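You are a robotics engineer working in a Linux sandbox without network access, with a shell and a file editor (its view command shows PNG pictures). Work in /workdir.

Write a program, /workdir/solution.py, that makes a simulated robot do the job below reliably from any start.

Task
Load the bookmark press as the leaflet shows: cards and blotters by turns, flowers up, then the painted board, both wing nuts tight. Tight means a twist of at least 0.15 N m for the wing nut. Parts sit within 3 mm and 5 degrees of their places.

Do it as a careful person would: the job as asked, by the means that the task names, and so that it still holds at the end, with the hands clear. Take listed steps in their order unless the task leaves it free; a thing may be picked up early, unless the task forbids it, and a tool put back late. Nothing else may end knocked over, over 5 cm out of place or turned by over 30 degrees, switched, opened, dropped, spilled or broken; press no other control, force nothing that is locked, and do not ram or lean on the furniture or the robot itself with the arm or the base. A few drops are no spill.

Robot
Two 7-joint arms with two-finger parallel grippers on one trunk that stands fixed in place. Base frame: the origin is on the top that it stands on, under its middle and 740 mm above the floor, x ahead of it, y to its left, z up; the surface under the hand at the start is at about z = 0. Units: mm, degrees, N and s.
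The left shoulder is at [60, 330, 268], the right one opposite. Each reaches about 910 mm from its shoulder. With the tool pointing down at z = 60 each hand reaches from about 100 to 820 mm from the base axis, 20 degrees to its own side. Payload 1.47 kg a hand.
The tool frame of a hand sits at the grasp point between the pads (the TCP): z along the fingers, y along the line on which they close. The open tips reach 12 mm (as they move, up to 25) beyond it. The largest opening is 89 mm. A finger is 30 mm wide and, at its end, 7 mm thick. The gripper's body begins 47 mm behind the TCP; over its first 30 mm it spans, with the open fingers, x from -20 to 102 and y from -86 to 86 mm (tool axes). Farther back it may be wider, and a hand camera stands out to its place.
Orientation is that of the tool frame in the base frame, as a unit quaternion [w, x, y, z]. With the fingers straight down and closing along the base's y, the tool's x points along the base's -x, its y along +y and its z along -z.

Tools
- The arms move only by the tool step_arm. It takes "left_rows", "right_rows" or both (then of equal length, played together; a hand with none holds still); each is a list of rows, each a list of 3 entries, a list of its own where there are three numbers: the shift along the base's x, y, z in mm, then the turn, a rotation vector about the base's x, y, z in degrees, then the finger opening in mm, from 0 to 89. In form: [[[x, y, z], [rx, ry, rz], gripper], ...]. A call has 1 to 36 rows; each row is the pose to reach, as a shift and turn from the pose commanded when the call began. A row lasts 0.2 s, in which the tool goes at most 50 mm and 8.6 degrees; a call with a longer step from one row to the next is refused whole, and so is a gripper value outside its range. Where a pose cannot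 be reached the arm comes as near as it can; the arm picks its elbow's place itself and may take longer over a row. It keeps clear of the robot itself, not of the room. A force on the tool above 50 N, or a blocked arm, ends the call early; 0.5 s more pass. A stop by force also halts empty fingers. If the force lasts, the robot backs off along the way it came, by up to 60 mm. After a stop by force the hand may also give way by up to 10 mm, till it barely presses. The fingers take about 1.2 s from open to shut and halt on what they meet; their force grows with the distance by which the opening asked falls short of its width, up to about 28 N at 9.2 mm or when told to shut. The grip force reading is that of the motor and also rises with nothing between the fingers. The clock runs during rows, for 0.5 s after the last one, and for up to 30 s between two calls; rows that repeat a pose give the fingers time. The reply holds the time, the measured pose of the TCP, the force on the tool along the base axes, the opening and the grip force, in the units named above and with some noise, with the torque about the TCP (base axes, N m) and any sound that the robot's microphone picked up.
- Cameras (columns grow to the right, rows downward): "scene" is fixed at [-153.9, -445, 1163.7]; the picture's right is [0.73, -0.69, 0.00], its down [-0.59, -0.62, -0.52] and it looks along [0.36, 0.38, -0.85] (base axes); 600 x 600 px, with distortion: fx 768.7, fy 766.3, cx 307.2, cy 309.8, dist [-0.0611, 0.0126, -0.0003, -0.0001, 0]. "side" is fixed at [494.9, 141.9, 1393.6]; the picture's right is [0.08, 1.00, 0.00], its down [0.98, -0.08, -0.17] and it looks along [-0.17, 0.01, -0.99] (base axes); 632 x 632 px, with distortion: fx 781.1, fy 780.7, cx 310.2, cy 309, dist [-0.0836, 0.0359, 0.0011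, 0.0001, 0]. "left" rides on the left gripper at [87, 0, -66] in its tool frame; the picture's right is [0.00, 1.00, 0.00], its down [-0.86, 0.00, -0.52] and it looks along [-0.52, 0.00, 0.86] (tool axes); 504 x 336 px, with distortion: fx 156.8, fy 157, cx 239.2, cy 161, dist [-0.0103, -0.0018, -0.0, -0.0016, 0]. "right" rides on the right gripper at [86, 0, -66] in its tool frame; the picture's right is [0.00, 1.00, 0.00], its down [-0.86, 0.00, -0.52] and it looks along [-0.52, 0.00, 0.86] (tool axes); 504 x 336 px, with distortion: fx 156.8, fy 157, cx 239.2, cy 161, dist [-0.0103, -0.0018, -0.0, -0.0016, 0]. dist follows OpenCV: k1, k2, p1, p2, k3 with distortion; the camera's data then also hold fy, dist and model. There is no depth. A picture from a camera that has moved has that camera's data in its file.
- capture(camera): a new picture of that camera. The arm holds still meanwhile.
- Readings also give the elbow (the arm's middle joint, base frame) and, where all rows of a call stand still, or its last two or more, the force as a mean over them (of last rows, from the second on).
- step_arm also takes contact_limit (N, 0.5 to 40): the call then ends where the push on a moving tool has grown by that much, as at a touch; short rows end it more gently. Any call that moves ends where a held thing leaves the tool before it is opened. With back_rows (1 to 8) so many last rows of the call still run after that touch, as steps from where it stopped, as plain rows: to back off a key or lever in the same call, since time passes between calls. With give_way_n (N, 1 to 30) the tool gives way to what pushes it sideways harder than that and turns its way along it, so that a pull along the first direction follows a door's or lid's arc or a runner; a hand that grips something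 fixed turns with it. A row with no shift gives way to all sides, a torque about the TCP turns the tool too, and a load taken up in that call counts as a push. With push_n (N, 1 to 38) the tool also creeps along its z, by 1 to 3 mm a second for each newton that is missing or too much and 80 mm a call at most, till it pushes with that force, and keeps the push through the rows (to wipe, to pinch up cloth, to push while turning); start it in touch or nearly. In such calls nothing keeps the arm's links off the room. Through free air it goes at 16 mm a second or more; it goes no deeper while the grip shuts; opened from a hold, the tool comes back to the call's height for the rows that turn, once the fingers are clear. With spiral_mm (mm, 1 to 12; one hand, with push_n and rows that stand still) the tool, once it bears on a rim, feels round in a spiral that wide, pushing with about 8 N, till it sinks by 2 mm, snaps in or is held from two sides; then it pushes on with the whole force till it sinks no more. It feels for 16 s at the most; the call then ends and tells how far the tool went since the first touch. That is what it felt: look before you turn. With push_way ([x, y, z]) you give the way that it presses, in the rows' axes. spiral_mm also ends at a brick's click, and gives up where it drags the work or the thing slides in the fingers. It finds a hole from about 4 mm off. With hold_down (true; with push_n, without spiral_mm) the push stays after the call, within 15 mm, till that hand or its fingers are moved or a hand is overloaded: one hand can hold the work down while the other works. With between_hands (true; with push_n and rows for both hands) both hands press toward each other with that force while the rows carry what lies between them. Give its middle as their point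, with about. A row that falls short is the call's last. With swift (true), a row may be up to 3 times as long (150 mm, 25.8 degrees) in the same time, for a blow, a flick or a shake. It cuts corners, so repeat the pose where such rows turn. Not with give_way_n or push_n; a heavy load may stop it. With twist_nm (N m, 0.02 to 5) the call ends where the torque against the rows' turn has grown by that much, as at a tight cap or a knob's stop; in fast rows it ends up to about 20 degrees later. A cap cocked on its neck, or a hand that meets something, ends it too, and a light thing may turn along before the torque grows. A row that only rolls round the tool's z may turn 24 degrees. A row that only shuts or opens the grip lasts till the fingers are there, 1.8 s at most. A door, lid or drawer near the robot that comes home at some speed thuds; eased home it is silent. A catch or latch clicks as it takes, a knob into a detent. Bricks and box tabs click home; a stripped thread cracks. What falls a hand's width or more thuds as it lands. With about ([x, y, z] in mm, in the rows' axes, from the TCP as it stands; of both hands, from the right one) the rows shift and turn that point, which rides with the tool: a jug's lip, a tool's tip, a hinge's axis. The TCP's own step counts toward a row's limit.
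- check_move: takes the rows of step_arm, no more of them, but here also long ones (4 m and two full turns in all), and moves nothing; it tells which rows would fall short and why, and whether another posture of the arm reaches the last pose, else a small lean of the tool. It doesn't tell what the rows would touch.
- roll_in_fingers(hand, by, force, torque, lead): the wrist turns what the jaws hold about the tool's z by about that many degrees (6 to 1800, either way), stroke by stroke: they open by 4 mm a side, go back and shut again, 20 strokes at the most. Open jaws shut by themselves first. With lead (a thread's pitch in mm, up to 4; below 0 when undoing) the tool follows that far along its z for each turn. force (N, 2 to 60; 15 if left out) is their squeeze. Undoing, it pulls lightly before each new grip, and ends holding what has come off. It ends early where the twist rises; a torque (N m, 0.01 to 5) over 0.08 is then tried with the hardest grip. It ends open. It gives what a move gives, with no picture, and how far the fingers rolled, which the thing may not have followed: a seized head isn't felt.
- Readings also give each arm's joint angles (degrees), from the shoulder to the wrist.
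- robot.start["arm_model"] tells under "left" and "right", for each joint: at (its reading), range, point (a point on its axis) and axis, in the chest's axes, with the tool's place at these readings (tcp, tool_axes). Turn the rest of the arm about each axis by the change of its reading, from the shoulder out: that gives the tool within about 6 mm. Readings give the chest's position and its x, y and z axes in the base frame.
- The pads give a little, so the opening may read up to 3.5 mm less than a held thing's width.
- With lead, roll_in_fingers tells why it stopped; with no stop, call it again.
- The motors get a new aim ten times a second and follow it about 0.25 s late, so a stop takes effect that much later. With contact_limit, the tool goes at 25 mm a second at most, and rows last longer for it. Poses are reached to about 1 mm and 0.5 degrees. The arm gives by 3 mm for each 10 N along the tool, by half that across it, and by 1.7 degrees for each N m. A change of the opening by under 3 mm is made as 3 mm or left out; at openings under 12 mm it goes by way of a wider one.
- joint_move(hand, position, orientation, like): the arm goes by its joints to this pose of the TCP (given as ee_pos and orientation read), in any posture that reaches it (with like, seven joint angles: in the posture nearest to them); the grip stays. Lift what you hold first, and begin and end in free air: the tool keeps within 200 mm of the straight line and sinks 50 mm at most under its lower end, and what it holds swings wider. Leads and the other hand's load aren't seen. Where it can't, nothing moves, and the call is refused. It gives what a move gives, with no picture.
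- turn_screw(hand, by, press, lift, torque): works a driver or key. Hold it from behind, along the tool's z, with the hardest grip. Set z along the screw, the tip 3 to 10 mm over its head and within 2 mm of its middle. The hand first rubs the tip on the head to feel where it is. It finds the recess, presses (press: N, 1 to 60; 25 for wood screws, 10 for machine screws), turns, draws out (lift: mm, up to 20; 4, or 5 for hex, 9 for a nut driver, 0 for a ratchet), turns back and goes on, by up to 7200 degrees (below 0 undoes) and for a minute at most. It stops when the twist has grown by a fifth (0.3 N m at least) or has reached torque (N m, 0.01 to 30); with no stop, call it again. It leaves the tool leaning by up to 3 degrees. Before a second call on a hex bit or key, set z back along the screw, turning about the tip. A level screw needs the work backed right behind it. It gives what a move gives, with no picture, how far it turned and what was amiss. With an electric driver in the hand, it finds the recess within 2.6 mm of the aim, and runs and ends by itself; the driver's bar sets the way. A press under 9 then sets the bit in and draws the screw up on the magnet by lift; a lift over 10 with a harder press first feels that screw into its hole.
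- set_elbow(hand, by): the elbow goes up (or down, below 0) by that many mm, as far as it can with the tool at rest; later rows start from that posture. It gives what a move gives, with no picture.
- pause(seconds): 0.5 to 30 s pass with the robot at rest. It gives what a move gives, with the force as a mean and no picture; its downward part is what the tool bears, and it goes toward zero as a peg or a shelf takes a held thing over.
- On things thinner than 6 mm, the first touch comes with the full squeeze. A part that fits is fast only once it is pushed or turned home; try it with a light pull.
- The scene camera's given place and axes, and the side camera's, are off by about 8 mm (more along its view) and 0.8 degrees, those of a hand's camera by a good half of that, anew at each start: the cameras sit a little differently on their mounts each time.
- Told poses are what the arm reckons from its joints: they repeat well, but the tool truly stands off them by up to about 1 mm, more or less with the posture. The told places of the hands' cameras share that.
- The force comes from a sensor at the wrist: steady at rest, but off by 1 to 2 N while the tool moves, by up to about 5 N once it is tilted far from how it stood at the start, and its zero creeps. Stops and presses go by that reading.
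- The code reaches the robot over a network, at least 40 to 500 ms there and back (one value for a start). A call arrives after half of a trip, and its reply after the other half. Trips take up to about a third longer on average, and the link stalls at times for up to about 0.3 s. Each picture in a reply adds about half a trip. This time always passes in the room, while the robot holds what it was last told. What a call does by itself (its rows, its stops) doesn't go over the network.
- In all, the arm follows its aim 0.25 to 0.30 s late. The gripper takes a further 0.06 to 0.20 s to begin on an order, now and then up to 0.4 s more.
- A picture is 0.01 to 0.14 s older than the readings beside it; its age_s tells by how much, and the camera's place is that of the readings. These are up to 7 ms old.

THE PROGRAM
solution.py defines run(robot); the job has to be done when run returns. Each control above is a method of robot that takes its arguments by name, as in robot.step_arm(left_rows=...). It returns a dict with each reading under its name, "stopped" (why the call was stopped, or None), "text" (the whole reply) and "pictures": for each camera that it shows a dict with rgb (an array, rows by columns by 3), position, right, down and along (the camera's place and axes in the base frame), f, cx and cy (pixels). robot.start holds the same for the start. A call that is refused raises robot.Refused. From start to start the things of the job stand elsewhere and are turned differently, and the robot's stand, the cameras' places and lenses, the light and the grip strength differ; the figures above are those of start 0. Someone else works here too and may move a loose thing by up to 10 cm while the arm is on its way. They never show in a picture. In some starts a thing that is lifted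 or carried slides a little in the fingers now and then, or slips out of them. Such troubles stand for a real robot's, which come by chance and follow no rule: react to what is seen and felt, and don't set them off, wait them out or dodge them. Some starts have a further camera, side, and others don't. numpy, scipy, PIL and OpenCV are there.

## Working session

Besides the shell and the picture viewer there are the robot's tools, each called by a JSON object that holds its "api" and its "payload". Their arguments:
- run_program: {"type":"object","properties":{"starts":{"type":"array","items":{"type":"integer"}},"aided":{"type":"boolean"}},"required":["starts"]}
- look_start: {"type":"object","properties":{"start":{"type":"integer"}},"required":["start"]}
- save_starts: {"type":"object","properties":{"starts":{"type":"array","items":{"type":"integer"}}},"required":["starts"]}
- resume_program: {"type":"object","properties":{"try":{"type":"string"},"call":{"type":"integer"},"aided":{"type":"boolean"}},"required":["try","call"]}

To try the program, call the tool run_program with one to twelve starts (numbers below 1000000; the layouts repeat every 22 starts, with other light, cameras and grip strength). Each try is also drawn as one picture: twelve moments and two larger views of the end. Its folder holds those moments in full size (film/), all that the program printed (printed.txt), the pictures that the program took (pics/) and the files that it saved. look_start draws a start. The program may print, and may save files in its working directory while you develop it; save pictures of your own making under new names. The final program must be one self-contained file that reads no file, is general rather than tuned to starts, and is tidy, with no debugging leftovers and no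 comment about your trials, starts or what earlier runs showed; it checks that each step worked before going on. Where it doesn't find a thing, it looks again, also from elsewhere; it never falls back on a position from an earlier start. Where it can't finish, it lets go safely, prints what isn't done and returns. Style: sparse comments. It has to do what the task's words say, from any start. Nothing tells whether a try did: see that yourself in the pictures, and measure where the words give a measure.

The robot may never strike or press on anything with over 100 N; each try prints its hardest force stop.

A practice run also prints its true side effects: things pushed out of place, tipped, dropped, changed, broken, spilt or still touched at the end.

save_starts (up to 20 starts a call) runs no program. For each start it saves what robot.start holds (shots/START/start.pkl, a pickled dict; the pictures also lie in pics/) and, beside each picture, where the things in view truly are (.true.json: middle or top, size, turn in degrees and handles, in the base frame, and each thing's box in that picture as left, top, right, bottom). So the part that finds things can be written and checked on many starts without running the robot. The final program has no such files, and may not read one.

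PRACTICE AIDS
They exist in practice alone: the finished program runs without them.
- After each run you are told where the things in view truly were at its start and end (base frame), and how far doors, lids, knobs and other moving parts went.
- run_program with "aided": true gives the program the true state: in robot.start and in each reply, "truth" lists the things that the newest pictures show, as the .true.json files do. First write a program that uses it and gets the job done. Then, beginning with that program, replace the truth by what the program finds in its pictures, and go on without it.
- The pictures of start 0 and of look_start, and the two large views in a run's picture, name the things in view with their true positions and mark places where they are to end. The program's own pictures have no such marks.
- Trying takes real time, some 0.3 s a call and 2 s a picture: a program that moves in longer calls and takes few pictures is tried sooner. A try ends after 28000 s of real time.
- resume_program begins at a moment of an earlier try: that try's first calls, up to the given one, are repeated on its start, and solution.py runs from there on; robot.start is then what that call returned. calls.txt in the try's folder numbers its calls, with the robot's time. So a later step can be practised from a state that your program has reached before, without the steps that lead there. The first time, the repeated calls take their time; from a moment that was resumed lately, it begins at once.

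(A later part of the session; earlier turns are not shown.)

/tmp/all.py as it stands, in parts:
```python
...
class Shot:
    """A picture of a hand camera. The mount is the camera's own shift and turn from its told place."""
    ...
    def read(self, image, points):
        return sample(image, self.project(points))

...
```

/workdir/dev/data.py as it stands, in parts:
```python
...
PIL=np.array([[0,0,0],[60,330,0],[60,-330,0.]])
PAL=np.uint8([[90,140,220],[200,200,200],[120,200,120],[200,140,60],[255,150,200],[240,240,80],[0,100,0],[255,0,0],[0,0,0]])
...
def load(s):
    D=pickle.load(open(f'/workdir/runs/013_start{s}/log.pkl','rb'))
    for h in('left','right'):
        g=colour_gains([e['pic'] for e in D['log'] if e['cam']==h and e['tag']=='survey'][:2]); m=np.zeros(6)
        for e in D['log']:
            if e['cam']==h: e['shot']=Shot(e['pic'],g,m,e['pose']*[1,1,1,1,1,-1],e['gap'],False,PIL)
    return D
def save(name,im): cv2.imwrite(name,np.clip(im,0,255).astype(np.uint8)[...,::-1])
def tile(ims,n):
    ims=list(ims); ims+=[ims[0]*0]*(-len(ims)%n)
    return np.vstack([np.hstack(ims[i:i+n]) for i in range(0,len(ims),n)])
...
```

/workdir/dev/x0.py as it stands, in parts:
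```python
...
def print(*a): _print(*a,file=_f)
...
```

{"api": "run_program", "payload": {"starts": [0,1,7], "aided": true}}

```text
start 0: the program ran to its end; ended at 604 s after 667 calls; force stops 0; side effects: none; picture: runs/017_start0/film.png
truly, at the start (base frame, mm): press base middle [313.0, 151.0, 25.0], turned -97.0 degrees; corrugated card middle [217.0, 442.0, 20.0], turned -90.0 degrees; daisy blotter middle [294.0, -108.0, 19.0], turned -90.0 degrees; corrugated card middle [303.0, 442.0, 20.0], turned -90.0 degrees; fern blotter middle [380.0, -108.0, 20.0], turned -90.0 degrees; corrugated card middle [389.0, 442.0, 20.0], turned -90.0 degrees; painted board middle [440.0, -132.0, 25.0], turned 71.0 degrees; wing nut middle [147.0, 35.0, 5.0], turned 45.0 degrees; wing nut middle [217.0, -220.0, 12.0], turned -166.0 degrees; blotter tray middle [356.0, -108.0, 9.0], turned -90.0 degrees; bookmark press leaflet middle [624.0, 150.0, 133.0], turned -90.0 degrees
truly, at the end (base frame, mm): press base middle [313.0, 151.0, 25.0], turned -97.0 degrees; corrugated card middle [217.0, 442.0, 20.0], turned -90.0 degrees; daisy blotter middle [163.0, 162.0, 1.0], turned -150.0 degrees; corrugated card middle [303.0, 442.0, 20.0], turned -90.0 degrees; fern blotter middle [380.0, -108.0, 19.0], turned -90.0 degrees; corrugated card middle [313.0, 151.0, 16.0], turned -97.0 degrees; painted board middle [441.0, -339.0, 6.0], turned -180.0 degrees; wing nut middle [147.0, 35.0, 5.0], turned 45.0 degrees; wing nut middle [217.0, -220.0, 12.0], turned -166.0 degrees; card tray middle [303.0, 442.0, 9.0], turned -90.0 degrees; blotter tray middle [356.0, -108.0, 9.0], turned -90.0 degrees
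Looking again: the right hand finds no way there.
Looking again: the right hand finds no way there.
Looking again: the right hand finds no way there.
Looking again: the daisy does not go over the bolts.
Looking again: the right hand did not arrive (out of reach).
Looking again: the right hand did not arrive (out of reach).
Looking again: the right hand did not arrive (out of reach).
Looking again: the right hand did not arrive (out of reach).
Stopped: the right hand did not arrive (out of reach). Not done: layer 2 (daisy), layer 3 (card), layer 4 (fern), layer 5 (card), layer 6 (board), the first wing nut, the second wing nut.
Could not clear a hand: the right hand did not arrive (out of reach).

start 1: the program ran to its end; ended at 763 s after 746 calls; force stops 0; side effects: none; picture: runs/017_start1/film.png
truly, at the start (base frame, mm): press base middle [350.0, 131.0, 25.0], turned -116.0 degrees; corrugated card middle [222.0, 461.0, 20.0], turned -102.0 degrees; daisy blotter middle [293.0, -130.0, 19.0], turned -90.0 degrees; corrugated card middle [306.0, 442.0, 20.0], turned -102.0 degrees; fern blotter middle [379.0, -130.0, 19.0], turned -90.0 degrees; corrugated card middle [390.0, 423.0, 20.0], turned -102.0 degrees; painted board middle [481.0, -165.0, 25.0], turned -34.0 degrees; wing nut middle [196.0, 147.0, 5.0], turned -19.0 degrees; wing nut middle [145.0, -154.0, 5.0], turned 147.0 degrees; blotter tray middle [355.0, -130.0, 9.0], turned -90.0 degrees; bookmark press leaflet middle [624.0, 148.0, 133.0], turned -90.0 degrees
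truly, at the end (base frame, mm): press base middle [351.0, 130.0, 25.0], turned -116.0 degrees; corrugated card middle [256.0, -320.0, 2.0], turned -180.0 degrees; daisy blotter middle [351.0, 131.0, 19.0], turned 63.0 degrees; corrugated card middle [350.0, 130.0, 23.0], turned -117.0 degrees; fern blotter middle [217.0, 240.0, 1.0], turned 0.0 degrees; corrugated card middle [351.0, 130.0, 16.0], turned -116.0 degrees; painted board middle [520.0, -339.0, 6.0], turned 0.0 degrees; wing nut middle [196.0, 147.0, 5.0], turned -19.0 degrees; wing nut middle [145.0, -154.0, 5.0], turned 147.0 degrees; card tray middle [306.0, 442.0, 9.0], turned -102.0 degrees; bookmark press leaflet middle [624.0, 148.0, 133.0], turned -90.0 degrees; blotter tray middle [355.0, -130.0, 9.0], turned -90.0 degrees
Looking again: the press is not as it should be.
Looking again: the press is not as it should be.
Looking again: the press is not as it should be.
Looking again: the fern is not where it was.
Looking again: the right hand did not arrive (out of reach).
Looking again: the right hand did not arrive (out of reach).
Looking again: the right hand did not arrive (out of reach).
Stopped: the right hand did not arrive (out of reach). Not done: layer 4 (fern), layer 5 (card), layer 6 (board), the first wing nut, the second wing nut.
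Could not clear a hand: the right hand did not arrive (out of reach).

start 7: the program ran to its end; ended at 554 s after 531 calls; force stops 0; side effects: none; picture: runs/017_start7/film.png
truly, at the start (base frame, mm): press base middle [292.0, 150.0, 25.0], turned -17.0 degrees; corrugated card middle [130.0, 530.0, 20.0], turned -91.0 degrees; daisy blotter middle [219.0, -72.0, 19.0], turned -94.0 degrees; corrugated card middle [216.0, 529.0, 20.0], turned -91.0 degrees; fern blotter middle [305.0, -78.0, 19.0], turned -94.0 degrees; corrugated card middle [302.0, 528.0, 20.0], turned -91.0 degrees; painted board middle [337.0, -56.0, 26.0], turned 13.0 degrees; wing nut middle [137.0, 151.0, 5.0], turned -65.0 degrees; wing nut middle [152.0, -96.0, 11.0], turned -74.0 degrees; bookmark press leaflet middle [567.0, 166.0, 133.0], turned -88.0 degrees; blotter tray middle [281.0, -77.0, 9.0], turned -94.0 degrees
truly, at the end (base frame, mm): press base middle [292.0, 150.0, 25.0], turned -17.0 degrees; corrugated card middle [130.0, 530.0, 20.0], turned -91.0 degrees; daisy blotter middle [306.0, 292.0, 1.0], turned -1.0 degrees; corrugated card middle [216.0, 529.0, 20.0], turned -91.0 degrees; fern blotter middle [305.0, -78.0, 19.0], turned -94.0 degrees; corrugated card middle [292.0, 151.0, 16.0], turned -17.0 degrees; painted board middle [458.0, -168.0, 15.0], turned 59.0 degrees; wing nut middle [137.0, 151.0, 5.0], turned -65.0 degrees; wing nut middle [152.0, -96.0, 11.0], turned -74.0 degrees; card tray middle [216.0, 529.0, 9.0], turned -91.0 degrees; bookmark press leaflet middle [567.0, 166.0, 133.0], turned -88.0 degrees
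Looking again: the right hand did not arrive (stopped in row 10 (right hand): the held thing left the tool; the commanded pose is now the measured one).
Looking again: the press is not as it should be.
Looking again: the daisy is not in the fingers.
Looking again: the daisy is not in the fingers.
Looking again: the daisy is not in the fingers.
Looking again: the left hand did not arrive (stopped in row 4 (left hand): the held thing left the tool; the commanded pose is now the measured one).
Stopped: the daisy is not in the fingers. Not done: layer 2 (daisy), layer 3 (card), layer 4 (fern), layer 5 (card), layer 6 (board), the first wing nut, the second wing nut.
```

```bash
cd /workdir; grep -v '^shot' runs/017_start0/out.txt | cut -c1-170 | head -150
```

```text
STEP finding the press and making room for the hands real 0
  check (row 25: joint 2, 7 at its end (1 is at the shoulder); short by 5.0 mm and 106.0 degrees; 
  check (row 27: joint 2, 7 at its end (1 is at the shoulder); short by 5.0 mm and 99.0 degrees; a
  check (row 13: the arm would meet the robot's body; short by 7.0 mm and 98.0 degrees; another po
  check (row 14: the arm would meet the robot's body; short by 7.0 mm and 97.0 degrees; another po
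no route left [ 290. 490. 235. -120. 0. 0.] [-118.06 -113.31 -120.17 -115.6 0. 0. 0. 0. ]
  l 2.0 [380. 95.3 315.6 0. 0.11 0. ] 88.9 [0.0, 0.0, 0.0] 0.0   
reset left [ 43.5 -16.1 -6.3 119. -1.7 77. -142.2]
  l 7.3 [ 290. 490. 235.1 -119.9 -0.21 0.14] 88.9 [0.2, -0.1, 0.0] -0.01   
  check (row 25: joint 2, 7 at its end (1 is at the shoulder); short by 5.0 mm and 114.0 degrees; 
  check (row 25: the arm would meet the robot's body; short by 3.0 mm and 110.0 degrees; another p
  check (row 14: joint 2, 7 at its end (1 is at the shoulder); short by 7.0 mm and 110.0 degrees; 
  check (row 14: the arm would meet the robot's body; short by 5.0 mm and 105.0 degrees; another p
no route right [ 290. -490. 235. 120. 0. 0.] [-98.13 -98.46 -90.19 -91.34 0. 0. 0. 0. ]
  r 9.3 [ 443.2 -215.6 270.6 -0.11 0. 0.11] 88.9 [0.3, 0.1, -0.1] 0.0   
reset right [ 96.8 -42.2 -61.8 122.8 -36.6 82.2 -131.6]
  l 15.3 [ 316.6 468.6 220.9 -106.46 25.65 -0.16] 88.9 [0.3, -0.2, 0.1] 0.01   
  l 17.8 [306.3 272.3 234.8 -97.37 23.05 -0.01] 88.9 [0.3, -0.3, 0.2] 0.01   
  l 20.9 [ 332.9 1.4 246.4 -105.46 20.62 -0.09] 88.9 [0.5, 0.1, -0.1] 0.01   
  l 23.2 [199. 21.7 176.4 -95.52 22.04 0.08] 88.9 [0.5, 0.1, 0.0] 0.02   
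  r 24.6 [ 289.5 -490.1 235.4 120. 0.1 -0.06] 88.9 [0.0, 0.3, -0.1] -0.01   
  l 27.9 [ 289.6 489. 233.6 -120.51 -0.17 0.3 ] 88.9 [0.0, 0.0, 0.1] -0.01   
  r 30.2 [ 314. -500.3 231.6 84.8 21.55 0. ] 88.9 [0.7, 0.2, -0.1] -0.04   
  r 33.1 [ 326.1 -245.9 234.2 89.1 18.06 0.02] 88.9 [0.7, 0.1, -0.2] -0.03   
  r 35.8 [319.4 -14.7 241.8 95.55 21.71 0.07] 88.9 [1.4, 0.2, -0.1] -0.07   
  r 38.1 [195.5 -30.4 180.4 98.46 19.1 -0.06] 88.9 [0.5, 0.1, 0.0] -0.02   
room (-444.0, 744.0) -694.0 520.0 156.0 0.75071704
  r 46.8 [ 289.6 -489.9 233.8 120.25 0.1 -0.06] 88.9 [-0.3, 0.1, -0.2] 0.0   
reset right [-16.6 -40.6 -15.2 149.5 -10.4 70.4 35.1]
  l 51.3 [ 303.5 100.8 106.6 -119.59 20.46 -0.09] 88.9 [0.5, 0.1, 0.3] 0.01   
  check (row 13: the arm would meet the robot's body; short by 0.0 mm and 52.0 degrees; another po
  check (row 14: the arm would meet the robot's body; short by 0.0 mm and 45.0 degrees; another po
  check (row 15: the arm would meet the robot's body; short by 0.0 mm and 52.0 degrees; another po
  check (row 15: the arm would meet the robot's body; short by 0.0 mm and 46.0 degrees; another po
no route left [320. 127. 105. 0. 0. 0.] [-16.79 -16.43 -19.25 -18.83 0. 0. 0. 0. ]
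  check (row 26: the arm would meet the robot's body; short by 0.0 mm and 42.0 degrees; another po
  check (row 26: the arm would meet the robot's body; short by 1.0 mm and 43.0 degrees; another po
  check (row 15: the arm would meet the robot's body; short by 1.0 mm and 32.0 degrees; another po
  check (row 15: the arm would meet the robot's body; short by 1.0 mm and 43.0 degrees; another po
no route left [314.75 206.76 105. 20. 0. 0. ] [-22.9 -22.57 -24.63 -24.44 0. 0. 0. 0. ]
  check (row 13: the arm would meet the robot's body; short by 0.0 mm and 55.0 degrees; another po
  check (row 14: the arm would meet the robot's body; short by 0.0 mm and 48.0 degrees; another po
  check (row 15: the arm would meet the robot's body; short by 0.0 mm and 55.0 degrees; another po
  check (row 15: the arm would meet the robot's body; short by 0.0 mm and 48.0 degrees; another po
no route left [320. 102. 105. 0. 0. 0.] [-20.22 -19.81 -23.05 -22.54 0. 0. 0. 0. ]
  check (row 13: the arm would meet the robot's body; short by 1.0 mm and 49.0 degrees; another po
  check (row 14: the arm would meet the robot's body; short by 0.0 mm and 43.0 degrees; another po
  check (row 15: the arm would meet the robot's body; short by 1.0 mm and 49.0 degrees; another po
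  check (row 15: the arm would meet the robot's body; short by 1.0 mm and 43.0 degrees; another po
no route left [320. 152. 105. 0. 0. 0.] [-13.33 -13.02 -15.48 -15.15 0. 0. 0. 0. ]
  check (row 13: the arm would meet the robot's body; short by 0.0 mm and 58.0 degrees; another po
  check (row 14: the arm would meet the robot's body; short by 0.0 mm and 51.0 degrees; another po
  check (row 15: the arm would meet the robot's body; short by 0.0 mm and 58.0 degrees; another po
  check (row 15: the arm would meet the robot's body; short by 0.0 mm and 51.0 degrees; another po
no route left [320. 77. 105. 0. 0. 0.] [-23.6 -23.16 -26.92 -26.31 0. 0. 0. 0. ]
  check (row 26: the arm would meet the robot's body; short by 1.0 mm and 37.0 degrees; another po
  check (row 26: the arm would meet the robot's body; short by 1.0 mm and 43.0 degrees; another po
  check (row 15: the arm would meet the robot's body; short by 1.0 mm and 28.0 degrees; another po
  check (row 15: the arm would meet the robot's body; short by 1.0 mm and 35.0 degrees; another po
no route left [289.75 206.76 105. 20. 0. 0. ] [-24.03 -23.77 -25.3 -25.48 0. 0. 0. 0. ]
  l 61.7 [300.7 119.5 124.3 160.02 10.06 0.21] 88.9 [0.2, 0.1, -0.1] -0.01   
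  l 64.9 [298.6 138.5 104.4 79.86 -0.41 -0.04] 88.9 [0.3, -0.2, 0.2] 0.0   
  l 69.0 [320. 176.7 105.5 0.12 0.46 0.12] 88.9 [0.2, 0.2, -0.1] 0.0   
  l 72.9 [322.7 191.4 124. 80.18 0.01 0.16] 88.9 [0.2, -0.1, -0.2] 0.0   
  l 76.1 [325.2 207.1 104.3 159.96 -0.25 -0.07] 88.9 [-0.1, -0.1, 0.0] 0.0   
  l 81.5 [298.9 190.4 105.6 -80.02 0.01 -0.16] 88.9 [0.0, 0.1, 0.1] 0.0   
  l 86.2 [295.4 77.7 104.5 179.89 0.11 0.11] 88.9 [0.1, 0.1, 0.2] 0.0   
fit base 6 [312.69 150.93 14.52 83.44 -0.03 -0.02] 0.92 0.98 1.0
bolts 1.0
press left [312.69 150.93 14.52 83.44 -0.03 -0.02] [ 0.06 0.16 -0. -0.09 0. 0. ] 0.89 [ 1.35 -2.19 -3.03 0.41 0.23 -0.4 ] ('T', [313.0, 151.0, 25.0], -97.0, 0)
spot [ 218. -222. 7.] 0.47
spot [142. 38. 7.] 0.45
spot [462. 312. 7.] 0.14
spot [338. -26. 7.] 0.14
spot [332. 258. 7.] 0.14
spot [258. 524. 7.] 0.14
spot [346. 522. 7.] 0.14
spot [ 336. -186. 7.] 0.13
survey {'card': [array([384., 440., 22., 88., 0., 0.]), array([300., 444., 22., 88., 0., 0.]), array([212., 440., 22., 88., 0., 0.]), array([ 420., -144., 22., 84., 0., 0
press strain 0.012022827143065885
  l 92.6 [ 290. 490. 234.8 -120. -0.41 0.03] 88.9 [0.1, 0.1, 0.0] -0.01   
  r 97.3 [292.5 213.5 104. 139.91 20. -0.31] 88.9 [0.8, -0.6, 0.5] 0.0   
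  check (row 26: the arm would meet the robot's body; short by 1.0 mm and 71.0 degrees; another po
  check (row 26: the arm would meet the robot's body; short by 1.0 mm and 70.0 degrees; another po
  check (row 15: the arm would meet the robot's body; short by 1.0 mm and 64.0 degrees; another po
  check (row 15: the arm would meet the robot's body; short by 1.0 mm and 70.0 degrees; another po
no route right [324.69 125.93 105. 0. 0. 0. ] [-34.18 -34.75 -35.07 -35.67 0. 0. 0. 0. ]
  check (row 26: the arm would meet the robot's body; short by 0.0 mm and 73.0 degrees; another po
  check (row 26: the arm would meet the robot's body; short by 1.0 mm and 71.0 degrees; another po
  check (row 15: the arm would meet the robot's body; short by 1.0 mm and 66.0 degrees; another po
  check (row 15: the arm would meet the robot's body; short by 1.0 mm and 72.0 degrees; another po
no route right [324.69 150.93 105. 0. 0. 0. ] [-37.02 -37.6 -37.79 -38.39 0. 0. 0. 0. ]
  check (row 26: the arm would meet the robot's body; short by 1.0 mm and 66.0 degrees; another po
  check (row 26: the arm would meet the robot's body; short by 1.0 mm and 65.0 degrees; another po
  check (row 29: the arm would meet the robot's body; short by 1.0 mm and 66.0 degrees; another po
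  check (row 29: the arm would meet the robot's body; short by 1.0 mm and 65.0 degrees; another po
no route right [319.44 96.18 105. 340. 0. 0. ] [-50.25 -50.38 -51.19 -51.37 0. 0. 0. 0. ]
  check (row 26: the arm would meet the robot's body; short by 0.0 mm and 74.0 degrees; another po
  check (row 26: joint 7 at its end (1 is at the shoulder); short by 1.0 mm and 69.0 degrees; anot
  check (row 15: the arm would meet the robot's body; short by 1.0 mm and 67.0 degrees; another po
  check (row 15: the arm would meet the robot's body; short by 1.0 mm and 71.0 degrees; another po
no route right [324.69 175.93 105. 0. 0. 0. ] [-39.95 -40.54 -40.6 -41.21 0. 0. 0. 0. ]
  check (row 26: the arm would meet the robot's body; short by 1.0 mm and 70.0 degrees; another po
  check (row 26: the arm would meet the robot's body; short by 1.0 mm and 69.0 degrees; another po
  check (row 29: the arm would meet the robot's body; short by 1.0 mm and 70.0 degrees; another po
  check (row 29: the arm would meet the robot's body; short by 1.0 mm and 69.0 degrees; another po
no route right [304.34 95.01 105. 320. 0. 0. ] [-70.31 0. -70.05 0. -71.16 -70.87 0. 0. ]
  check (row 13: joint 7 at its end (1 is at the shoulder); short by 1.0 mm and 75.0 degrees; anot
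  check (row 14: joint 7 at its end (1 is at the shoulder); short by 1.0 mm and 68.0 degrees; anot
  check (row 15: joint 7 at its end (1 is at the shoulder); short by 0.0 mm and 74.0 degrees; anot
  check (row 15: joint 7 at its end (1 is at the shoulder); short by 0.0 mm and 67.0 degrees; anot
no route right [319.44 205.69 105. 20. 0. 0. ] [-24.6 -25.02 -25.16 -25.56 0. 0. 0. 0. ]
  check (row 13: the arm would meet the robot's body; short by 0.0 mm and 80.0 degrees; another po
  check (row 13: joint 7 at its end (1 is at the shoulder); short by 2.0 mm and 75.0 degrees; anot
  check (row 15: the arm would meet the robot's body; short by 1.0 mm and 81.0 degrees; another po
  check (row 15: joint 7 at its end (1 is at the shoulder); short by 0.0 mm and 75.0 degrees; anot
no route right [294.44 205.69 105. 20. 0. 0. ] [-25.87 -26.49 -25.86 -26.42 0. 0. 0. 0. ]
  check (row 26: the arm would meet the robot's body; short by 1.0 mm and 66.0 degrees; another po
  check (row 26: the arm would meet the robot's body; short by 1.0 mm and 65.0 degrees; another po
  check (row 15: the arm would meet the robot's body; short by 2.0 mm and 58.0 degrees; another po
  check (row 15: the arm would meet the robot's body; short by 2.0 mm and 66.0 degrees; another po
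no route right [324.69 75.93 105. 0. 0. 0. ] [-28.66 -29.22 -29.78 -30.39 0. 0. 0. 0. ]
  r 111.8 [ 290.3 -489.3 235.7 120. -0.1 0.06] 88.9 [0.4, -0.1, -0.5] 0.0   
  check (row 25: the arm would meet the robot's body; short by 4.0 mm and 65.0 degrees; another po
  check (row 13: the arm would meet the robot's body; short by 6.0 mm and 59.0 degrees; another po
  check (row 14: the arm would meet the robot's body; short by 7.0 mm and 63.0 degrees; another po
  check (row 14: the arm would meet the robot's body; short by 6.0 mm and 56.0 degrees; another po
no route right [324.69 125.93 105. 0. 0. 0. ] [-35.1 -35.08 -36.8 -36.85 0. 0. 0. 0. ]
  check (row 25: the arm would meet the robot's body; short by 4.0 mm and 68.0 degrees; another po
  check (row 13: the arm would meet the robot's body; short by 7.0 mm and 62.0 degrees; another po
  check (row 14: the arm would meet the robot's body; short by 7.0 mm and 65.0 degrees; another po
  check (row 14: the arm would meet the robot's body; short by 7.0 mm and 59.0 degrees; another po
no route right [324.69 150.93 105. 0. 0. 0. ] [-37.78 -37.83 -39.39 -39.5 0. 0. 0. 0. ]
  check (row 25: the arm would meet the robot's body; short by 4.0 mm and 67.0 degrees; another po
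  check (row 25: the arm would meet the robot's body; short by 4.0 mm and 65.0 degrees; another po
  check (row 27: the arm would meet the robot's body; short by 4.0 mm and 66.0 degrees; another po
  check (row 27: the arm would meet the robot's body; short by 3.0 mm and 63.0 degrees; another po
no route right [319.44 96.18 105. 340. 0. 0. ] [-50.16 -49.96 -51.62 -51.53 0. 0. 0. 0. ]
  check (row 25: the arm would meet the robot's body; short by 4.0 mm and 70.0 degrees; another po
  check (row 13: the arm would meet the robot's body; short by 7.0 mm and 64.0 degrees; another po
  check (row 14: the arm would meet the robot's body; short by 8.0 mm and 67.0 degrees; another po
  check (row 14: the arm would meet the robot's body; short by 7.0 mm and 62.0 degrees; another po
no route right [324.69 175.93 105. 0. 0. 0. ] [-40.56 -40.67 -42.07 -42.23 0. 0. 0. 0. ]
  check (row 25: the arm would meet the robot's body; short by 5.0 mm and 73.0 degrees; another po
  check (row 25: the arm would meet the robot's body; short by 4.0 mm and 68.0 degrees; another po
  check (row 27: the arm would meet the robot's body; short by 5.0 mm and 73.0 degrees; another po
  check (row 27: the arm would meet the robot's body; short by 4.0 mm and 68.0 degrees; another po
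no route right [304.34 95.01 105. 320. 0. 0. ] [-68.98 -69.05 -70.13 -70.3 0. 0. 0. 0. ]
  check (row 13: the arm would meet the robot's body; short by 7.0 mm and 66.0 degrees; another po
  check (row 13: the arm would meet the robot's body; short by 7.0 mm and 60.0 degrees; another po
```

```bash
cd /workdir && grep -v '^shot\|check (\|^spot' runs/017_start0/out.txt | cut -c1-190 | awk '/STEP taking/{p=1} p' | head -110
```

```text
STEP taking the painted board off the blotters real 545
  r 379.3 [346.7 205.9 104.9 140.23 0.11 -0.04] 74.1 [0.5, 0.1, -1.0] 0.01   
  r 383.4 [ 439.2 -131.3 125.6 71.7 -0.13 0.19] 74.1 [0.4, -0.1, -0.9] 0.01   
fit board 1 [ 440.04 -132.28 30.58 70.52 0.03 2.38] 0.87 1.0 0.57
sheet [ 440.04 -132.28 30.58 70.52 0.03 2.38] ('T', [440.0, -132.0, 25.0], 71.0, 3)
  r 385.9 [ 439.1 -136.1 88.1 70.72 0.11 -0.35] 74.1 [0.3, 0.0, -0.4] 0.01   
fit board 1 [ 439.85 -132.01 31.19 70.53 -0.07 1.95] 0.84 1.0 0.59
sheet [ 439.85 -132.01 31.19 70.53 -0.07 1.95] ('T', [440.0, -132.0, 25.0], 71.0, 3)
  r 387.8 [ 437.8 -135.9 65.9 70.72 -0.07 0.09] 74.1 [0.4, -0.5, -0.4] 0.01   
  r 389.8 [ 438.4 -135.9 44.3 70.62 -0.07 0.09] 74.1 [0.7, -0.1, -0.6] 0.0 {'contact_limit': 4}  
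  r 392.0 [ 438.3 -135.9 44.3 70.62 -0.07 0.09] 56.2 [0.6, -0.3, -0.4] 0.01   
  r 393.4 [ 438.5 -135.8 69.7 70.62 -0.07 0.09] 56.2 [0.3, 0.0, -1.9] 0.0   
  r 394.6 [ 438. -136. 124.6 70.62 0.03 0.16] 56.2 [0.1, -0.3, -1.8] -0.01   
fit board 1 [ 439.55 -131.71 111.69 70.44 0.07 0.17] 0.78 1.0 0.56
held [ 4.56 -0.07 -12.91 -0.18 0.04 0.01]
  r 400.0 [ 445.2 -340.2 47.6 179.66 -0. 0. ] 56.2 [0.7, -0.1, -1.6] 0.0   
  r 402.7 [ 445.4 -339.5 25.3 -179.77 -0. 0. ] 55.9 [0.3, -0.4, -1.5] 0.01 {'contact_limit': 3} stopped in row 9 (right hand): the force on the tool changed by as much as was asked; the comm
  r 404.1 [ 445.4 -339.6 25.3 -179.77 -0. 0. ] 73.7 [0.6, -0.3, -0.7] 0.0   
  r 405.5 [ 445.5 -340. 56. -179.77 0.11 0. ] 73.7 [0.4, -0.2, -1.1] 0.0   
  r 408.3 [ 379.5 -127.5 199.7 179.54 19.92 0.04] 73.7 [0.9, -0.5, -0.6] 0.03   
STEP layer 1 (card) real 573
  l 410.6 [ 289.8 489.6 234.7 -119.9 0.14 0.21] 74.1 [0.2, 0.2, -0.2] -0.02   
  r 414.3 [ 290.9 -489.7 234.9 120.1 -0.07 -0.36] 73.7 [0.5, -0.2, -0.2] 0.0   
  l 416.2 [388.3 444.2 124.3 -91.94 -0.16 -0.16] 74.1 [0.6, 0.3, 0.0] 0.0   
fit card 1 [388.19 442.07 22.16 89.75 0.14 -0.4 ] 0.92 1.0 1.0
sheet [388.19 442.07 22.16 89.75 0.14 -0.4 ] ('T', [389.0, 442.0, 20.0], -90.0, 0)
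  l 417.9 [388.5 445.5 81.5 -90.16 0. 0.32] 74.1 [-0.2, -0.1, -0.2] 0.0   
fit card 1 [388.1 442.34 23.28 89.82 0.67 -1.41] 0.88 1.0 1.0
sheet [388.1 442.34 23.28 89.82 0.67 -1.41] ('T', [389.0, 442.0, 20.0], -90.0, 0)
  l 419.8 [388. 446.6 57.4 -90.32 -0.57 -0.24] 74.1 [0.4, 0.4, 0.1] 0.0   
  l 421.8 [387.5 447.3 35.7 -90.32 -0.57 -0.24] 74.1 [0.6, 0.2, 0.0] -0.01 {'contact_limit': 4}  
  l 424.0 [387.5 447.2 35.8 -90.32 -0.49 -0.32] 55.9 [0.4, 0.2, 0.4] 0.0   
  l 425.4 [387. 446.9 61.6 -90.32 -0.57 -0.24] 55.9 [0.3, 0.2, -0.3] -0.02   
  l 428.8 [ 148.7 198.4 149.3 -116.66 0.04 0.16] 55.9 [0.4, 0.4, -0.2] -0.01   
  l 431.8 [427.9 63.8 130.5 -96.97 -0. 0. ] 55.9 [0.8, 0.4, 0.0] -0.02   
fit base 2 [312.51 151.44 14.13 83.33 0.09 0.01] 0.95 0.96 1.0
bolts 1.0
press left [312.51 151.44 14.13 83.33 0.09 0.01] [ 0.38 -0.23 -0. -0.04 0. 0. ] 0.93 [ 1.35 -2.19 -3.03 0.41 0.23 -0.4 ] ('T', [313.0, 151.0, 25.0], -97.0, 0)
  l 434.8 [312.9 156.1 94.6 -96.89 -0. 0. ] 55.9 [0.6, 0.2, -0.3] -0.01   
fit card 1 [311.84 151.14 78.38 -96.87 -0.25 -0. ] 0.99 1.0 1.0
held [ 5.05 -0.46 -16.22 0.03 -0.25 -0. ]
  l 436.3 [313.7 155.8 79.2 -96.49 -0. 0. ] 55.9 [0.5, 0.2, 0.0] -0.01   
  l 437.3 [313. 156.6 75.9 -96.97 0.14 -0.33] 55.9 [0.5, 0.2, 0.0] -0.01   
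  l 438.3 [314.2 156.4 75. -96.49 0.65 -0.04] 55.9 [0.7, 0.2, -0.2] -0.01   
  l 439.3 [313.6 155.8 73.8 -96.48 0.43 0.38] 55.9 [0.6, 0.3, -0.1] -0.01   
  l 440.3 [313.8 155.9 73.7 -96.97 -0.08 0.09] 55.9 [0.6, 0.2, 0.0] -0.01   
  l 442.5 [313.2 156.4 63.7 -96.97 -0.08 0.09] 55.9 [0.5, 0.3, 0.1] -0.01 {'contact_limit': 3}  
fit card 1 [312.98 151.9 47.91 -96.89 -0.39 0.08] 0.95 1.0 1.0
held [ 4.48 0.3 -15.8 0.08 -0.31 -0. ]
threaded False [ 0.46 0.46 -9.09 -360.22 -0.39 0.08] ('T', [313.0, 151.0, 46.0], -97.0, 0) ('T', [313.0, 151.0, 25.0], -97.0, 0)
  l 445.2 [313.3 156.4 37.3 -96.97 -0.08 0.09] 55.9 [0.4, 0.4, 0.1] 0.01 {'contact_limit': 5}  
  l 446.6 [313.1 156.5 37.2 -96.97 -0.08 0.09] 74.1 [0.4, 0.1, 0.1] 0.0   
  l 447.8 [313.6 156.2 68.1 -96.97 -0.15 0.17] 74.5 [0.5, 0.2, -0.1] -0.01   
  l 451.8 [ 250.1 151.7 129.6 -179.89 0.23 -0.23] 74.5 [0.8, 0.3, -0.1] 0.0   
  l 456.4 [302.7 162. 110. 80.02 -0.07 0.09] 74.5 [0.6, 0.1, -0.1] -0.01   
fit card 2 [312.9 151.5 17.43 83.2 -0.03 0. ] 0.96 1.0 1.0
bolts 1.0
press left [312.9 151.5 17.43 83.2 -0.03 0. ] [-0.08 -0.74 -0. 0.01 -0. -0. ] 0.96 [ 1.35 -2.19 -3.03 0.41 0.23 -0.4 ] ('T', [313.0, 151.0, 25.0], -97.0, 0)
STEP layer 2 (daisy) real 627
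  r 459.0 [ 290.7 -490.5 235. 120.1 -0.23 -0.4 ] 73.7 [0.8, -0.1, -0.5] -0.01   
  l 464.7 [ 290.7 490.6 235. -120. -0.26 -0.02] 74.5 [0.6, 0.2, -0.1] 0.0   
  r 467.8 [ 293.7 -101.2 124.5 92.27 0.32 0.33] 73.7 [0.7, -0.3, -0.9] 0.0   
fit daisy 1 [ 293.65 -107.2 20.2 89.76 -0.25 -0.06] 1.0 0.98 0.91
sheet [ 293.65 -107.2 20.2 89.76 -0.25 -0.06] ('T', [294.0, -108.0, 19.0], -90.0, 0)
  r 469.6 [ 294.5 -111.8 79.2 89.84 -0.41 -0.08] 73.7 [0.8, 0.1, -0.1] 0.02   
fit daisy 1 [ 293.45 -107.37 21. 89.77 -0.42 0.39] 1.0 1.0 0.93
sheet [ 293.45 -107.37 21. 89.77 -0.42 0.39] ('T', [294.0, -108.0, 19.0], -90.0, 0)
  r 471.5 [ 292.3 -112.1 56.4 89.43 -0.32 0.16] 73.7 [0.6, 0.1, -0.5] 0.0   
  r 473.5 [ 292.5 -111.2 35.4 89.43 -0.32 0. ] 73.7 [0.4, -0.1, -0.8] 0.0 {'contact_limit': 4}  
  r 475.7 [ 292.6 -111.2 35.5 89.43 -0.32 0. ] 55.9 [0.6, -0.1, -0.8] 0.01   
  r 477.1 [ 293.3 -112. 60.5 89.43 -0.32 0. ] 55.9 [0.6, 0.1, -1.1] 0.0   
  r 481.1 [347.9 -35.9 124.4 176.33 -0.23 -0.11] 55.9 [0.6, -0.3, -1.1] 0.0   
  r 484.5 [402. 40.1 110. -96.65 0.01 0.16] 55.9 [0.6, -0.1, -0.7] 0.0   
  r 487.5 [178. 63.8 129.6 -96.81 -0.25 -0.07] 55.9 [0.6, -0.3, -0.7] 0.0   
fit card 2 [309.85 124.75 18.49 82.96 0. 0.03] 0.69 0.85 1.0
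bolts 0.6666666666666666
press right [309.85 124.75 18.49 82.96 0. 0.03] [-0.23 -0.32 -0. -0.13 -0. -0. ] 0.13 [ 0.19 -6.44 3.54 -0.09 -0.26 -0.28] ('T', [313.0, 151.0, 25.0], -97.0, 0)
  r 490.9 [399.4 13.7 110.2 -96.65 0.16 -0.01] 55.9 [0.2, -0.1, -0.3] 0.01   
  r 493.9 [174.7 38.2 129.9 -96.97 -0.25 -0.07] 55.9 [0.4, 0.0, -0.9] 0.01   
fit card 2 [309.5 124.01 18.17 83.09 0.01 0.02] 0.64 0.83 1.0
bolts 1.0
press right [309.5 124.01 18.17 83.09 0.01 0.02] [-0.07 -0.49 0. -0. -0. -0. ] 0.05 [ 0.19 -6.44 3.54 -0.09 -0.26 -0.28] ('T', [313.0, 151.0, 25.0], -97.0, 0)
  r 497.0 [310.5 128.3 93.7 -96.89 -0.01 -0.16] 55.9 [0.1, 0.2, -0.3] 0.0   
fit daisy 1 [309.92 124.43 78.17 -96.93 0.17 -0.15] 1.0 1.0 0.9
held [ 3.91 -0.07 -15.53 -0.03 0.18 0.01]
  r 498.5 [309. 127.1 76. -96.81 0.01 0.16] 55.9 [0.2, 0.1, -1.1] 0.0   
  r 499.5 [310.3 129.2 75.4 -96.65 0.09 0.08] 55.9 [0.4, -0.1, -0.9] 0.0   
  r 500.5 [310.3 127.3 71.9 -97.29 -0.26 -0.23] 55.9 [0.1, -0.2, -0.6] 0.0   
  r 501.5 [309.4 128.3 71.9 -96.65 -0.64 0.2 ] 55.9 [0.5, -0.1, -0.8] 0.0   
  r 502.5 [310.2 127.2 70.8 -96.81 0.09 0.08] 55.9 [0.3, 0.0, -0.7] 0.0   
  r 504.0 [310.5 127.2 68.2 -96.81 0.09 0.08] 55.9 [0.4, 0.0, -0.4] 0.01 {'contact_limit': 3} stopped in row 4 (right hand): the force on the tool changed by as much as was asked; the comman
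fit daisy 1 [309.93 123.29 52.79 -96.85 0.25 0.09] 1.0 1.0 0.89
held [ 3.97 -0.12 -15.41 -0.04 0.17 0.01]
threaded True [ 0.44 -0.72 -2.71 -359.94 0.25 0.09] ('T', [310.0, 123.0, 52.0], 83.0, 0) ('T', [313.0, 151.0, 25.0], -97.0, 0)
  r 506.1 [309.8 128.1 93.6 -96.81 0.09 0.08] 55.9 [0.2, 0.1, -0.9] -0.01   
  r 508.6 [399.5 11.2 109.6 -97.22 0.09 0.08] 55.9 [0.7, 0.3, -0.9] 0.01   
  r 511.5 [174.1 37.9 130. -96.89 -0.34 -0.3 ] 55.9 [0.1, -0.7, -0.9] -0.01   
fit card 2 [309.66 124.13 18.31 83.13 0. 0.02] 0.64 0.79 1.0
bolts 1.0
press right [309.66 124.13 18.31 83.13 0. 0.02] [-0. -0.5 0. 0.04 -0. 0. ] 0.05 [ 0.19 -6.44 3.54 -0.09 -0.26 -0.28] ('T', [313.0, 151.0, 25.0], -97.0, 0)
  r 514.5 [310.7 128.6 94.7 -96.81 0.41 0.06] 55.9 [0.3, -0.1, -0.4] 0.0   
fit daisy 1 [310.15 124.79 78.48 -96.81 0.45 0.08] 1.0 1.0 0.89
held [ 3.97 -0.11 -16.2 -0. 0.04 0.02]
  r 516.0 [309.8 128.3 76.9 -96.65 -0.09 -0.24] 55.9 [0.4, 0.0, -1.0] 0.01   
  r 517.0 [309.9 128.1 74.9 -96.65 -0.31 0.18] 55.9 [0.8, 0.2, -0.7] 0.0   
  r 518.0 [310.2 127.7 72.4 -97.29 0.41 0.06] 55.9 [-0.1, -0.1, -0.7] 0.0   
  r 519.0 [309.8 127.9 72.4 -96.73 -0.39 0.27] 55.9 [0.6, 0.0, -0.7] 0.01   
  r 520.0 [310.6 128.5 72.6 -96.81 -0.02 -0.32] 55.9 [0.6, 0.1, -0.7] -0.01   
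  r 521.8 [310.5 128.6 67.9 -96.65 -0.09 -0.24] 55.9 [0.4, 0.2, -0.1] 0.0 {'contact_limit': 3} stopped in row 5 (right hand): the force on the tool changed by as much as was asked; the comma
fit daisy 1 [310.09 124.73 52.63 -96.85 -0.06 -0.22] 1.0 1.0 0.9
```

```bash
cd /workdir && cat > /tmp/an.py <<'E'
import re,glob,numpy as np
D=[];S=[]
for f in glob.glob('runs/017_*/out.txt'):
    P=[]
    for l in open(f):
        m=re.match(r'  ([lr]) [\d.]+ \[([^\]]*)\] ([\d.]+)',l)
        if m: P.append((m.group(1),np.array(m.group(2).split(),float),'contact' in l))
    P=[p for i,p in enumerate(P) if i==0 or p[0]!=P[i-1][0] or np.abs(p[1][:3]-P[i-1][1][:3]).max()>0.25]
    for a,b,c in zip(P,P[1:],P[2:]):
        if a[0]==b[0]==c[0] and np.abs(a[1][3:]-b[1][3:]).max()<0.1 and np.abs(c[1][3:]-b[1][3:]).max()<0.1 and b[2]:
            d1=b[1][:2]-a[1][:2]; d2=c[1][:2]-b[1][:2]
            if max(abs(d1).max(),abs(d2).max())<3: D+=list(zip(d1,d2))
D=np.array(D); print(len(D),D.std(0),np.corrcoef(D.T)[0,1])
E
python /tmp/an.py; head -5 runs/017_start0/calls.txt | cut -c1-300; grep -n -B3 'fit card 2 \[309.85' runs/017_start0/out.txt | cut -c1-100
cat > dev/sh.py <<'E'
exec(open('/workdir/dev/data.py').read())
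def shots_of(run):
    f=open(glob.glob(f'/workdir/runs/{run}/shots.pkl')[0],'rb'); out=[]
    while True:
        try: p,g,m,pose,gap,hold,side,T=pickle.load(f)
        except EOFError: return out
        p['rgb']=cv2.imdecode(p['rgb'],1); s=Shot(p,g,m,pose,gap,hold,PIL); s.side=side; s.T=T; out.append(s)
def tr(s,n): return [t for t in s.T if n in t['name'] and 'tray' not in t['name']]
if __name__=='__main__' and sys.argv[0].endswith('sh.py'):
    ims=[]
    for a in sys.argv[1:]:
        if 'start' in a: S=shots_of(a)
        elif a.endswith('l'): ims.append(PAL[S[int(a[:-1])].labels])
        else: ims.append(S[int(a)].raw)
    save('/workdir/dev/m0.png',tile(ims,2 if len(ims)<=4 else 3))
E
```

```text
44 [0.39304385 0.38992344] -0.45789500309242603
1 0.2 s check_move
2 0.5 s check_move
3 0.7 s check_move
4 1.0 s check_move
5 2.0 s step_arm
610-shot 67
611-  r 487.5 [178. 63.8 129.6 -96.81 -0.25 -0.07] 55.9 [0.6, -0.3, -0.7] 0.0   
612-shot 68
613:fit card 2 [309.85 124.75 18.49 82.96 0. 0.03] 0.69 0.85 1.0
```

```bash
cd /workdir && python dev/sh.py 017_start0 67 68 67l 68l
```

```text
(no output)
```

View /workdir/dev/m0.png

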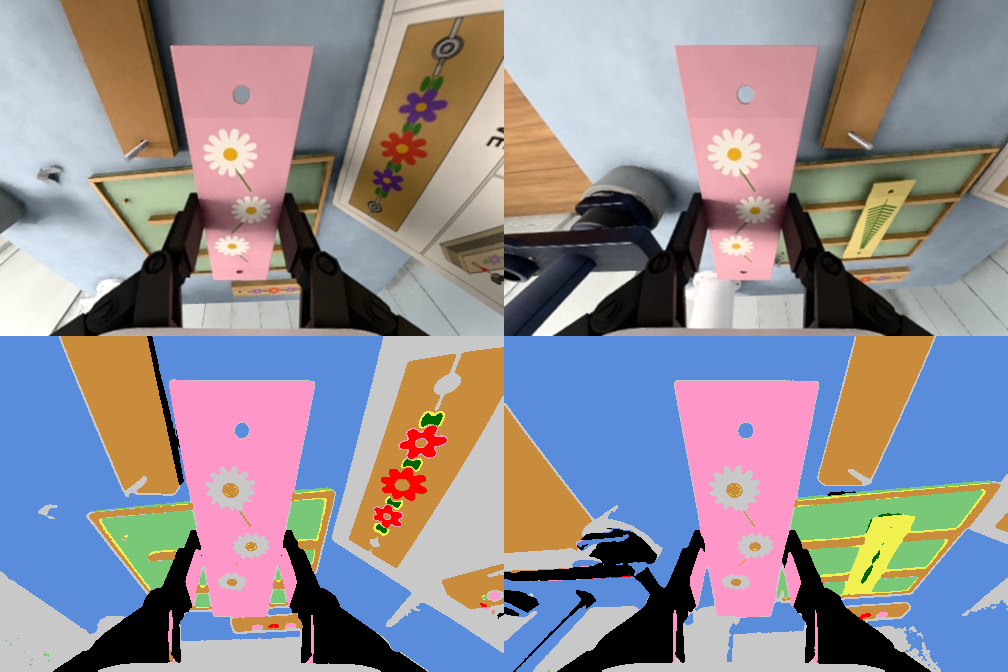

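```bash
cd /workdir && cat > dev/o.sh <<'E'
#!/bin/bash
# o.sh run pattern before after [max]
grep -v 'check (\|^spot\|^no route' /workdir/runs/$1/out.txt | sed -e 's/stopped in row/STOP/; s/ (\(left\|right\) hand)//; s/the force on the tool changed.*/touch/; s/; the commanded.*//; s/contact_limit/cl/' | awk '/^shot/{printf " #%s",$2; next}{printf "\n%s",$0}' | grep -m ${5:-1} -B $3 -A $4 -- "$2" | cut -c1-200
E
chmod +x dev/o.sh; dev/o.sh 017_start0 'out of reach' 5 3; echo; dev/o.sh 017_start1 'not as it should' 7 0 2; echo; dev/o.sh 017_start7 'held thing' 4 8;  dev/o.sh 017_start7 'not as it should' 5 0;  dev/o.sh 017_start7 'not in the fing' 6 0 2
```

```text
TROUBLE the daisy does not go over the bolts
  r 585.8 [160.1 160. 42.1 30.13 0.05 0.25] 55.9 [0.5, -0.3, -0.8] 0.0   
  r 588.4 [159.9 160.2 22.2 30.13 -0.03 0.11] 55.9 [0.0, -0.1, -0.2] 0.01 {'cl': 3} STOP 9: touch
  r 589.8 [160. 160.2 22.2 30.13 -0.03 0.11] 74.1 [0.1, 0.0, -0.4] 0.0   
  r 591.2 [160.4 160.1 52.3 30.13 -0.03 0.11] 74.1 [0.0, 0.1, -0.4] 0.0   
  r 593.9 [160.5 159.7 161.9 30.02 -0.03 0.11] 74.1 [0.2, -0.2, -0.9] 0.0   ['right hand out of reach, approached as far as the arm can']
TROUBLE the right hand did not arrive (out of reach)
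  r 596.0 [160.3 159.7 161.7 30.13 -0.03 0.11] 74.1 [0.2, -0.3, -0.5] 0.0   ['right hand out of reach, approached as far as the arm can']
TROUBLE the right hand did not arrive (out of reach)

threaded True [ 0.3 0.21 -3.11 -359.75 -0.5 0.05] ('T', [330.0, 89.0, 52.0], -116.0, 1) ('T', [350.0, 131.0, 25.0], -116.0, 0)
  l 203.3 [ 331.6 93.7 96.4 -116.09 -1.24 0.04] 55.9 [-0.2, -0.1, -0.2] 0.0   
  l 205.5 [ 190.9 61.3 109.3 -116.5 -0.37 -0.5 ] 55.9 [0.0, 0.2, -0.1] 0.0    #32
  l 208.7 [ 392.1 -39.4 110.1 -116.15 0.29 0.18] 55.9 [-0.3, -0.1, 0.1] 0.0    #33
  l 210.8 [ 390.3 -38.7 109.7 -116.09 -0.22 0.13] 55.9 [0.1, -0.1, 0.2] 0.0    #34
  l 214.3 [ 192.6 60.8 110.2 -116.3 0.19 0.12] 55.9 [-0.2, 0.0, -0.2] 0.0    #35
fit base 2 [327.9 85.76 14.51 63.85 0.01 -0.01] 0.48 0.62 0.96
TROUBLE the press is not as it should be
--
  l 439.7 [ 211.5 77.1 110.1 -116.24 -0.32 0.07] 55.9 [-0.2, -0.2, 0.1] 0.0    #80
  l 442.1 [ 412.9 2.6 131.1 -116.5 0.1 0.06] 55.9 [-0.5, -0.4, 0.2] 0.0    #81
fit daisy 2 [319.18 67.41 20.09 63.36 0.02 -0. ] 0.75 0.8 0.76
bolts 0.6666666666666666
press left [319.18 67.41 20.09 63.36 0.02 -0. ] [ 0.34 0.48 -0. -0.06 0. 0. ] 0.08 [ 2.74 2.97 8.13 -0.63 0.71 0.06] ('T', [351.0, 130.0, 25.0], -116.0, 0)
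  l 445.1 [ 380.3 -60.2 129.6 -116.5 0.1 0.06] 55.9 [0.0, -0.1, 0.3] 0.02    #82
  l 448.3 [ 180.7 13.1 109.8 -116.5 0.16 -0.04] 55.9 [0.0, -0.2, -0.2] 0.0    #83
TROUBLE the press is not as it should be

  r 130.3 [ 340.9 -54.7 67.5 -166.67 -1.27 -0.03] 56.0 [-0.3, 0.1, -1.0] 0.0   
  r 131.4 [ 341.2 -54.1 126.2 -166.67 -1.27 -0.03] 56.0 [-0.1, 0.2, -0.9] -0.02    #22
fit board 1 [ 337.65 -54.67 114.27 -166.79 -1.65 -0.03] 0.9 1.0 0.57
held [ 3.32 -0.26 -12.01 -0.11 -0.38 -0. ]
  r 134.5 [ 504.9 -203.9 127. -110.36 0.29 -0.22] 49.6 [-0.3, 0.3, -0.1] 0.01  STOP 10: the held thing left the tool
TROUBLE the right hand did not arrive (STOP 10: the held thing left the tool
  r 135.7 [ 504.8 -203.8 127.1 -110.36 0.32 -0.06] 61.6 [-0.2, 0.2, -0.1] -0.01   
  r 136.8 [ 504.6 -204. 156.9 -110.36 0.32 -0.06] 61.6 [-0.1, 0.0, -0.3] 0.0   
  r 141.1 [ 289.5 -490.3 235.3 119.9 -0.31 -0.08] 61.6 [-0.1, 0.0, 0.2] 0.0   
reset right [-153.6 60.1 135.1 146.2 -37.6 85.8 63.3]
  r 146.7 [ 289.8 -490. 234.6 120.25 0.16 0.04] 88.5 [0.1, 0.1, 0.2] 0.0   
  r 148.5 [ 331.6 -483.8 231.7 97.31 23.74 -0.29] 88.5 [-0.1, 0.1, 0.0] -0.01    #23
  r 150.7 [ 300.3 -256.3 235.4 94.63 25.09 0.28] 88.5 [0.2, -0.1, 0.0] -0.02    #24
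bolts 0.0
  r 247.9 [349.3 24.3 109.6 -17.25 -0. 0. ] 56.0 [0.2, -0.3, 0.0] 0.0    #45
  r 250.3 [374. 249.6 150.2 -17.25 -0.13 -0.1 ] 56.0 [-0.1, -0.1, 0.0] -0.01    #46
fit card 2 [337.08 138.14 17.17 162.8 0.04 0. ] 0.72 0.9 0.95
bolts 0.0
TROUBLE the press is not as it should be
  l 303.2 [308.2 297.8 67.3 179.43 0.34 -0.12] 73.9 [0.0, -0.6, 0.3] 0.01    #58
fit daisy 1 [303.79 298.56 1.12 -0.41 0.07 0.65] 1.0 1.0 0.9
sheet [303.79 298.56 1.12 -0.41 0.07 0.65] ('T', [304.0, 299.0, 1.0], 0.0, 0)
  l 304.6 [308.2 298.5 44.3 179.43 -0.11 0.34] 73.9 [0.0, -0.3, 0.7] 0.01   
  l 306.4 [307.7 298.4 22.3 179.43 -0.11 0.34] 73.9 [0.0, -0.3, 0.6] 0.01 {'cl': 4}  
  l 308.6 [309.3 298.1 25. 179.54 0.23 0.11] 50.4 [0.4, -0.2, 1.2] 0.0  STOP 1: the held thing left the tool
TROUBLE the daisy is not in the fingers
--
  l 361.9 [307.4 297.3 67.1 179.43 0.11 -0.12] 73.6 [0.3, -0.2, 0.1] 0.01    #70
fit daisy 1 [303.92 297.45 1.38 -0.66 0.24 0.22] 1.0 1.0 0.91
sheet [303.92 297.45 1.38 -0.66 0.24 0.22] ('T', [305.0, 297.0, 1.0], 0.0, 0)
  l 363.5 [307.9 297.4 44.4 178.85 -0.34 -0.11] 73.6 [0.1, -0.2, 0.3] 0.01   
  l 365.3 [307.9 297.1 22.6 178.85 -0.34 -0.11] 73.6 [0.4, -0.3, 0.0] 0.01 {'cl': 4}  
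  l 367.3 [309.3 296.9 24.3 178.97 -0.23 -0.11] 51.2 [-0.4, -0.2, 6.1] -0.01   
TROUBLE the daisy is not in the fingers
```

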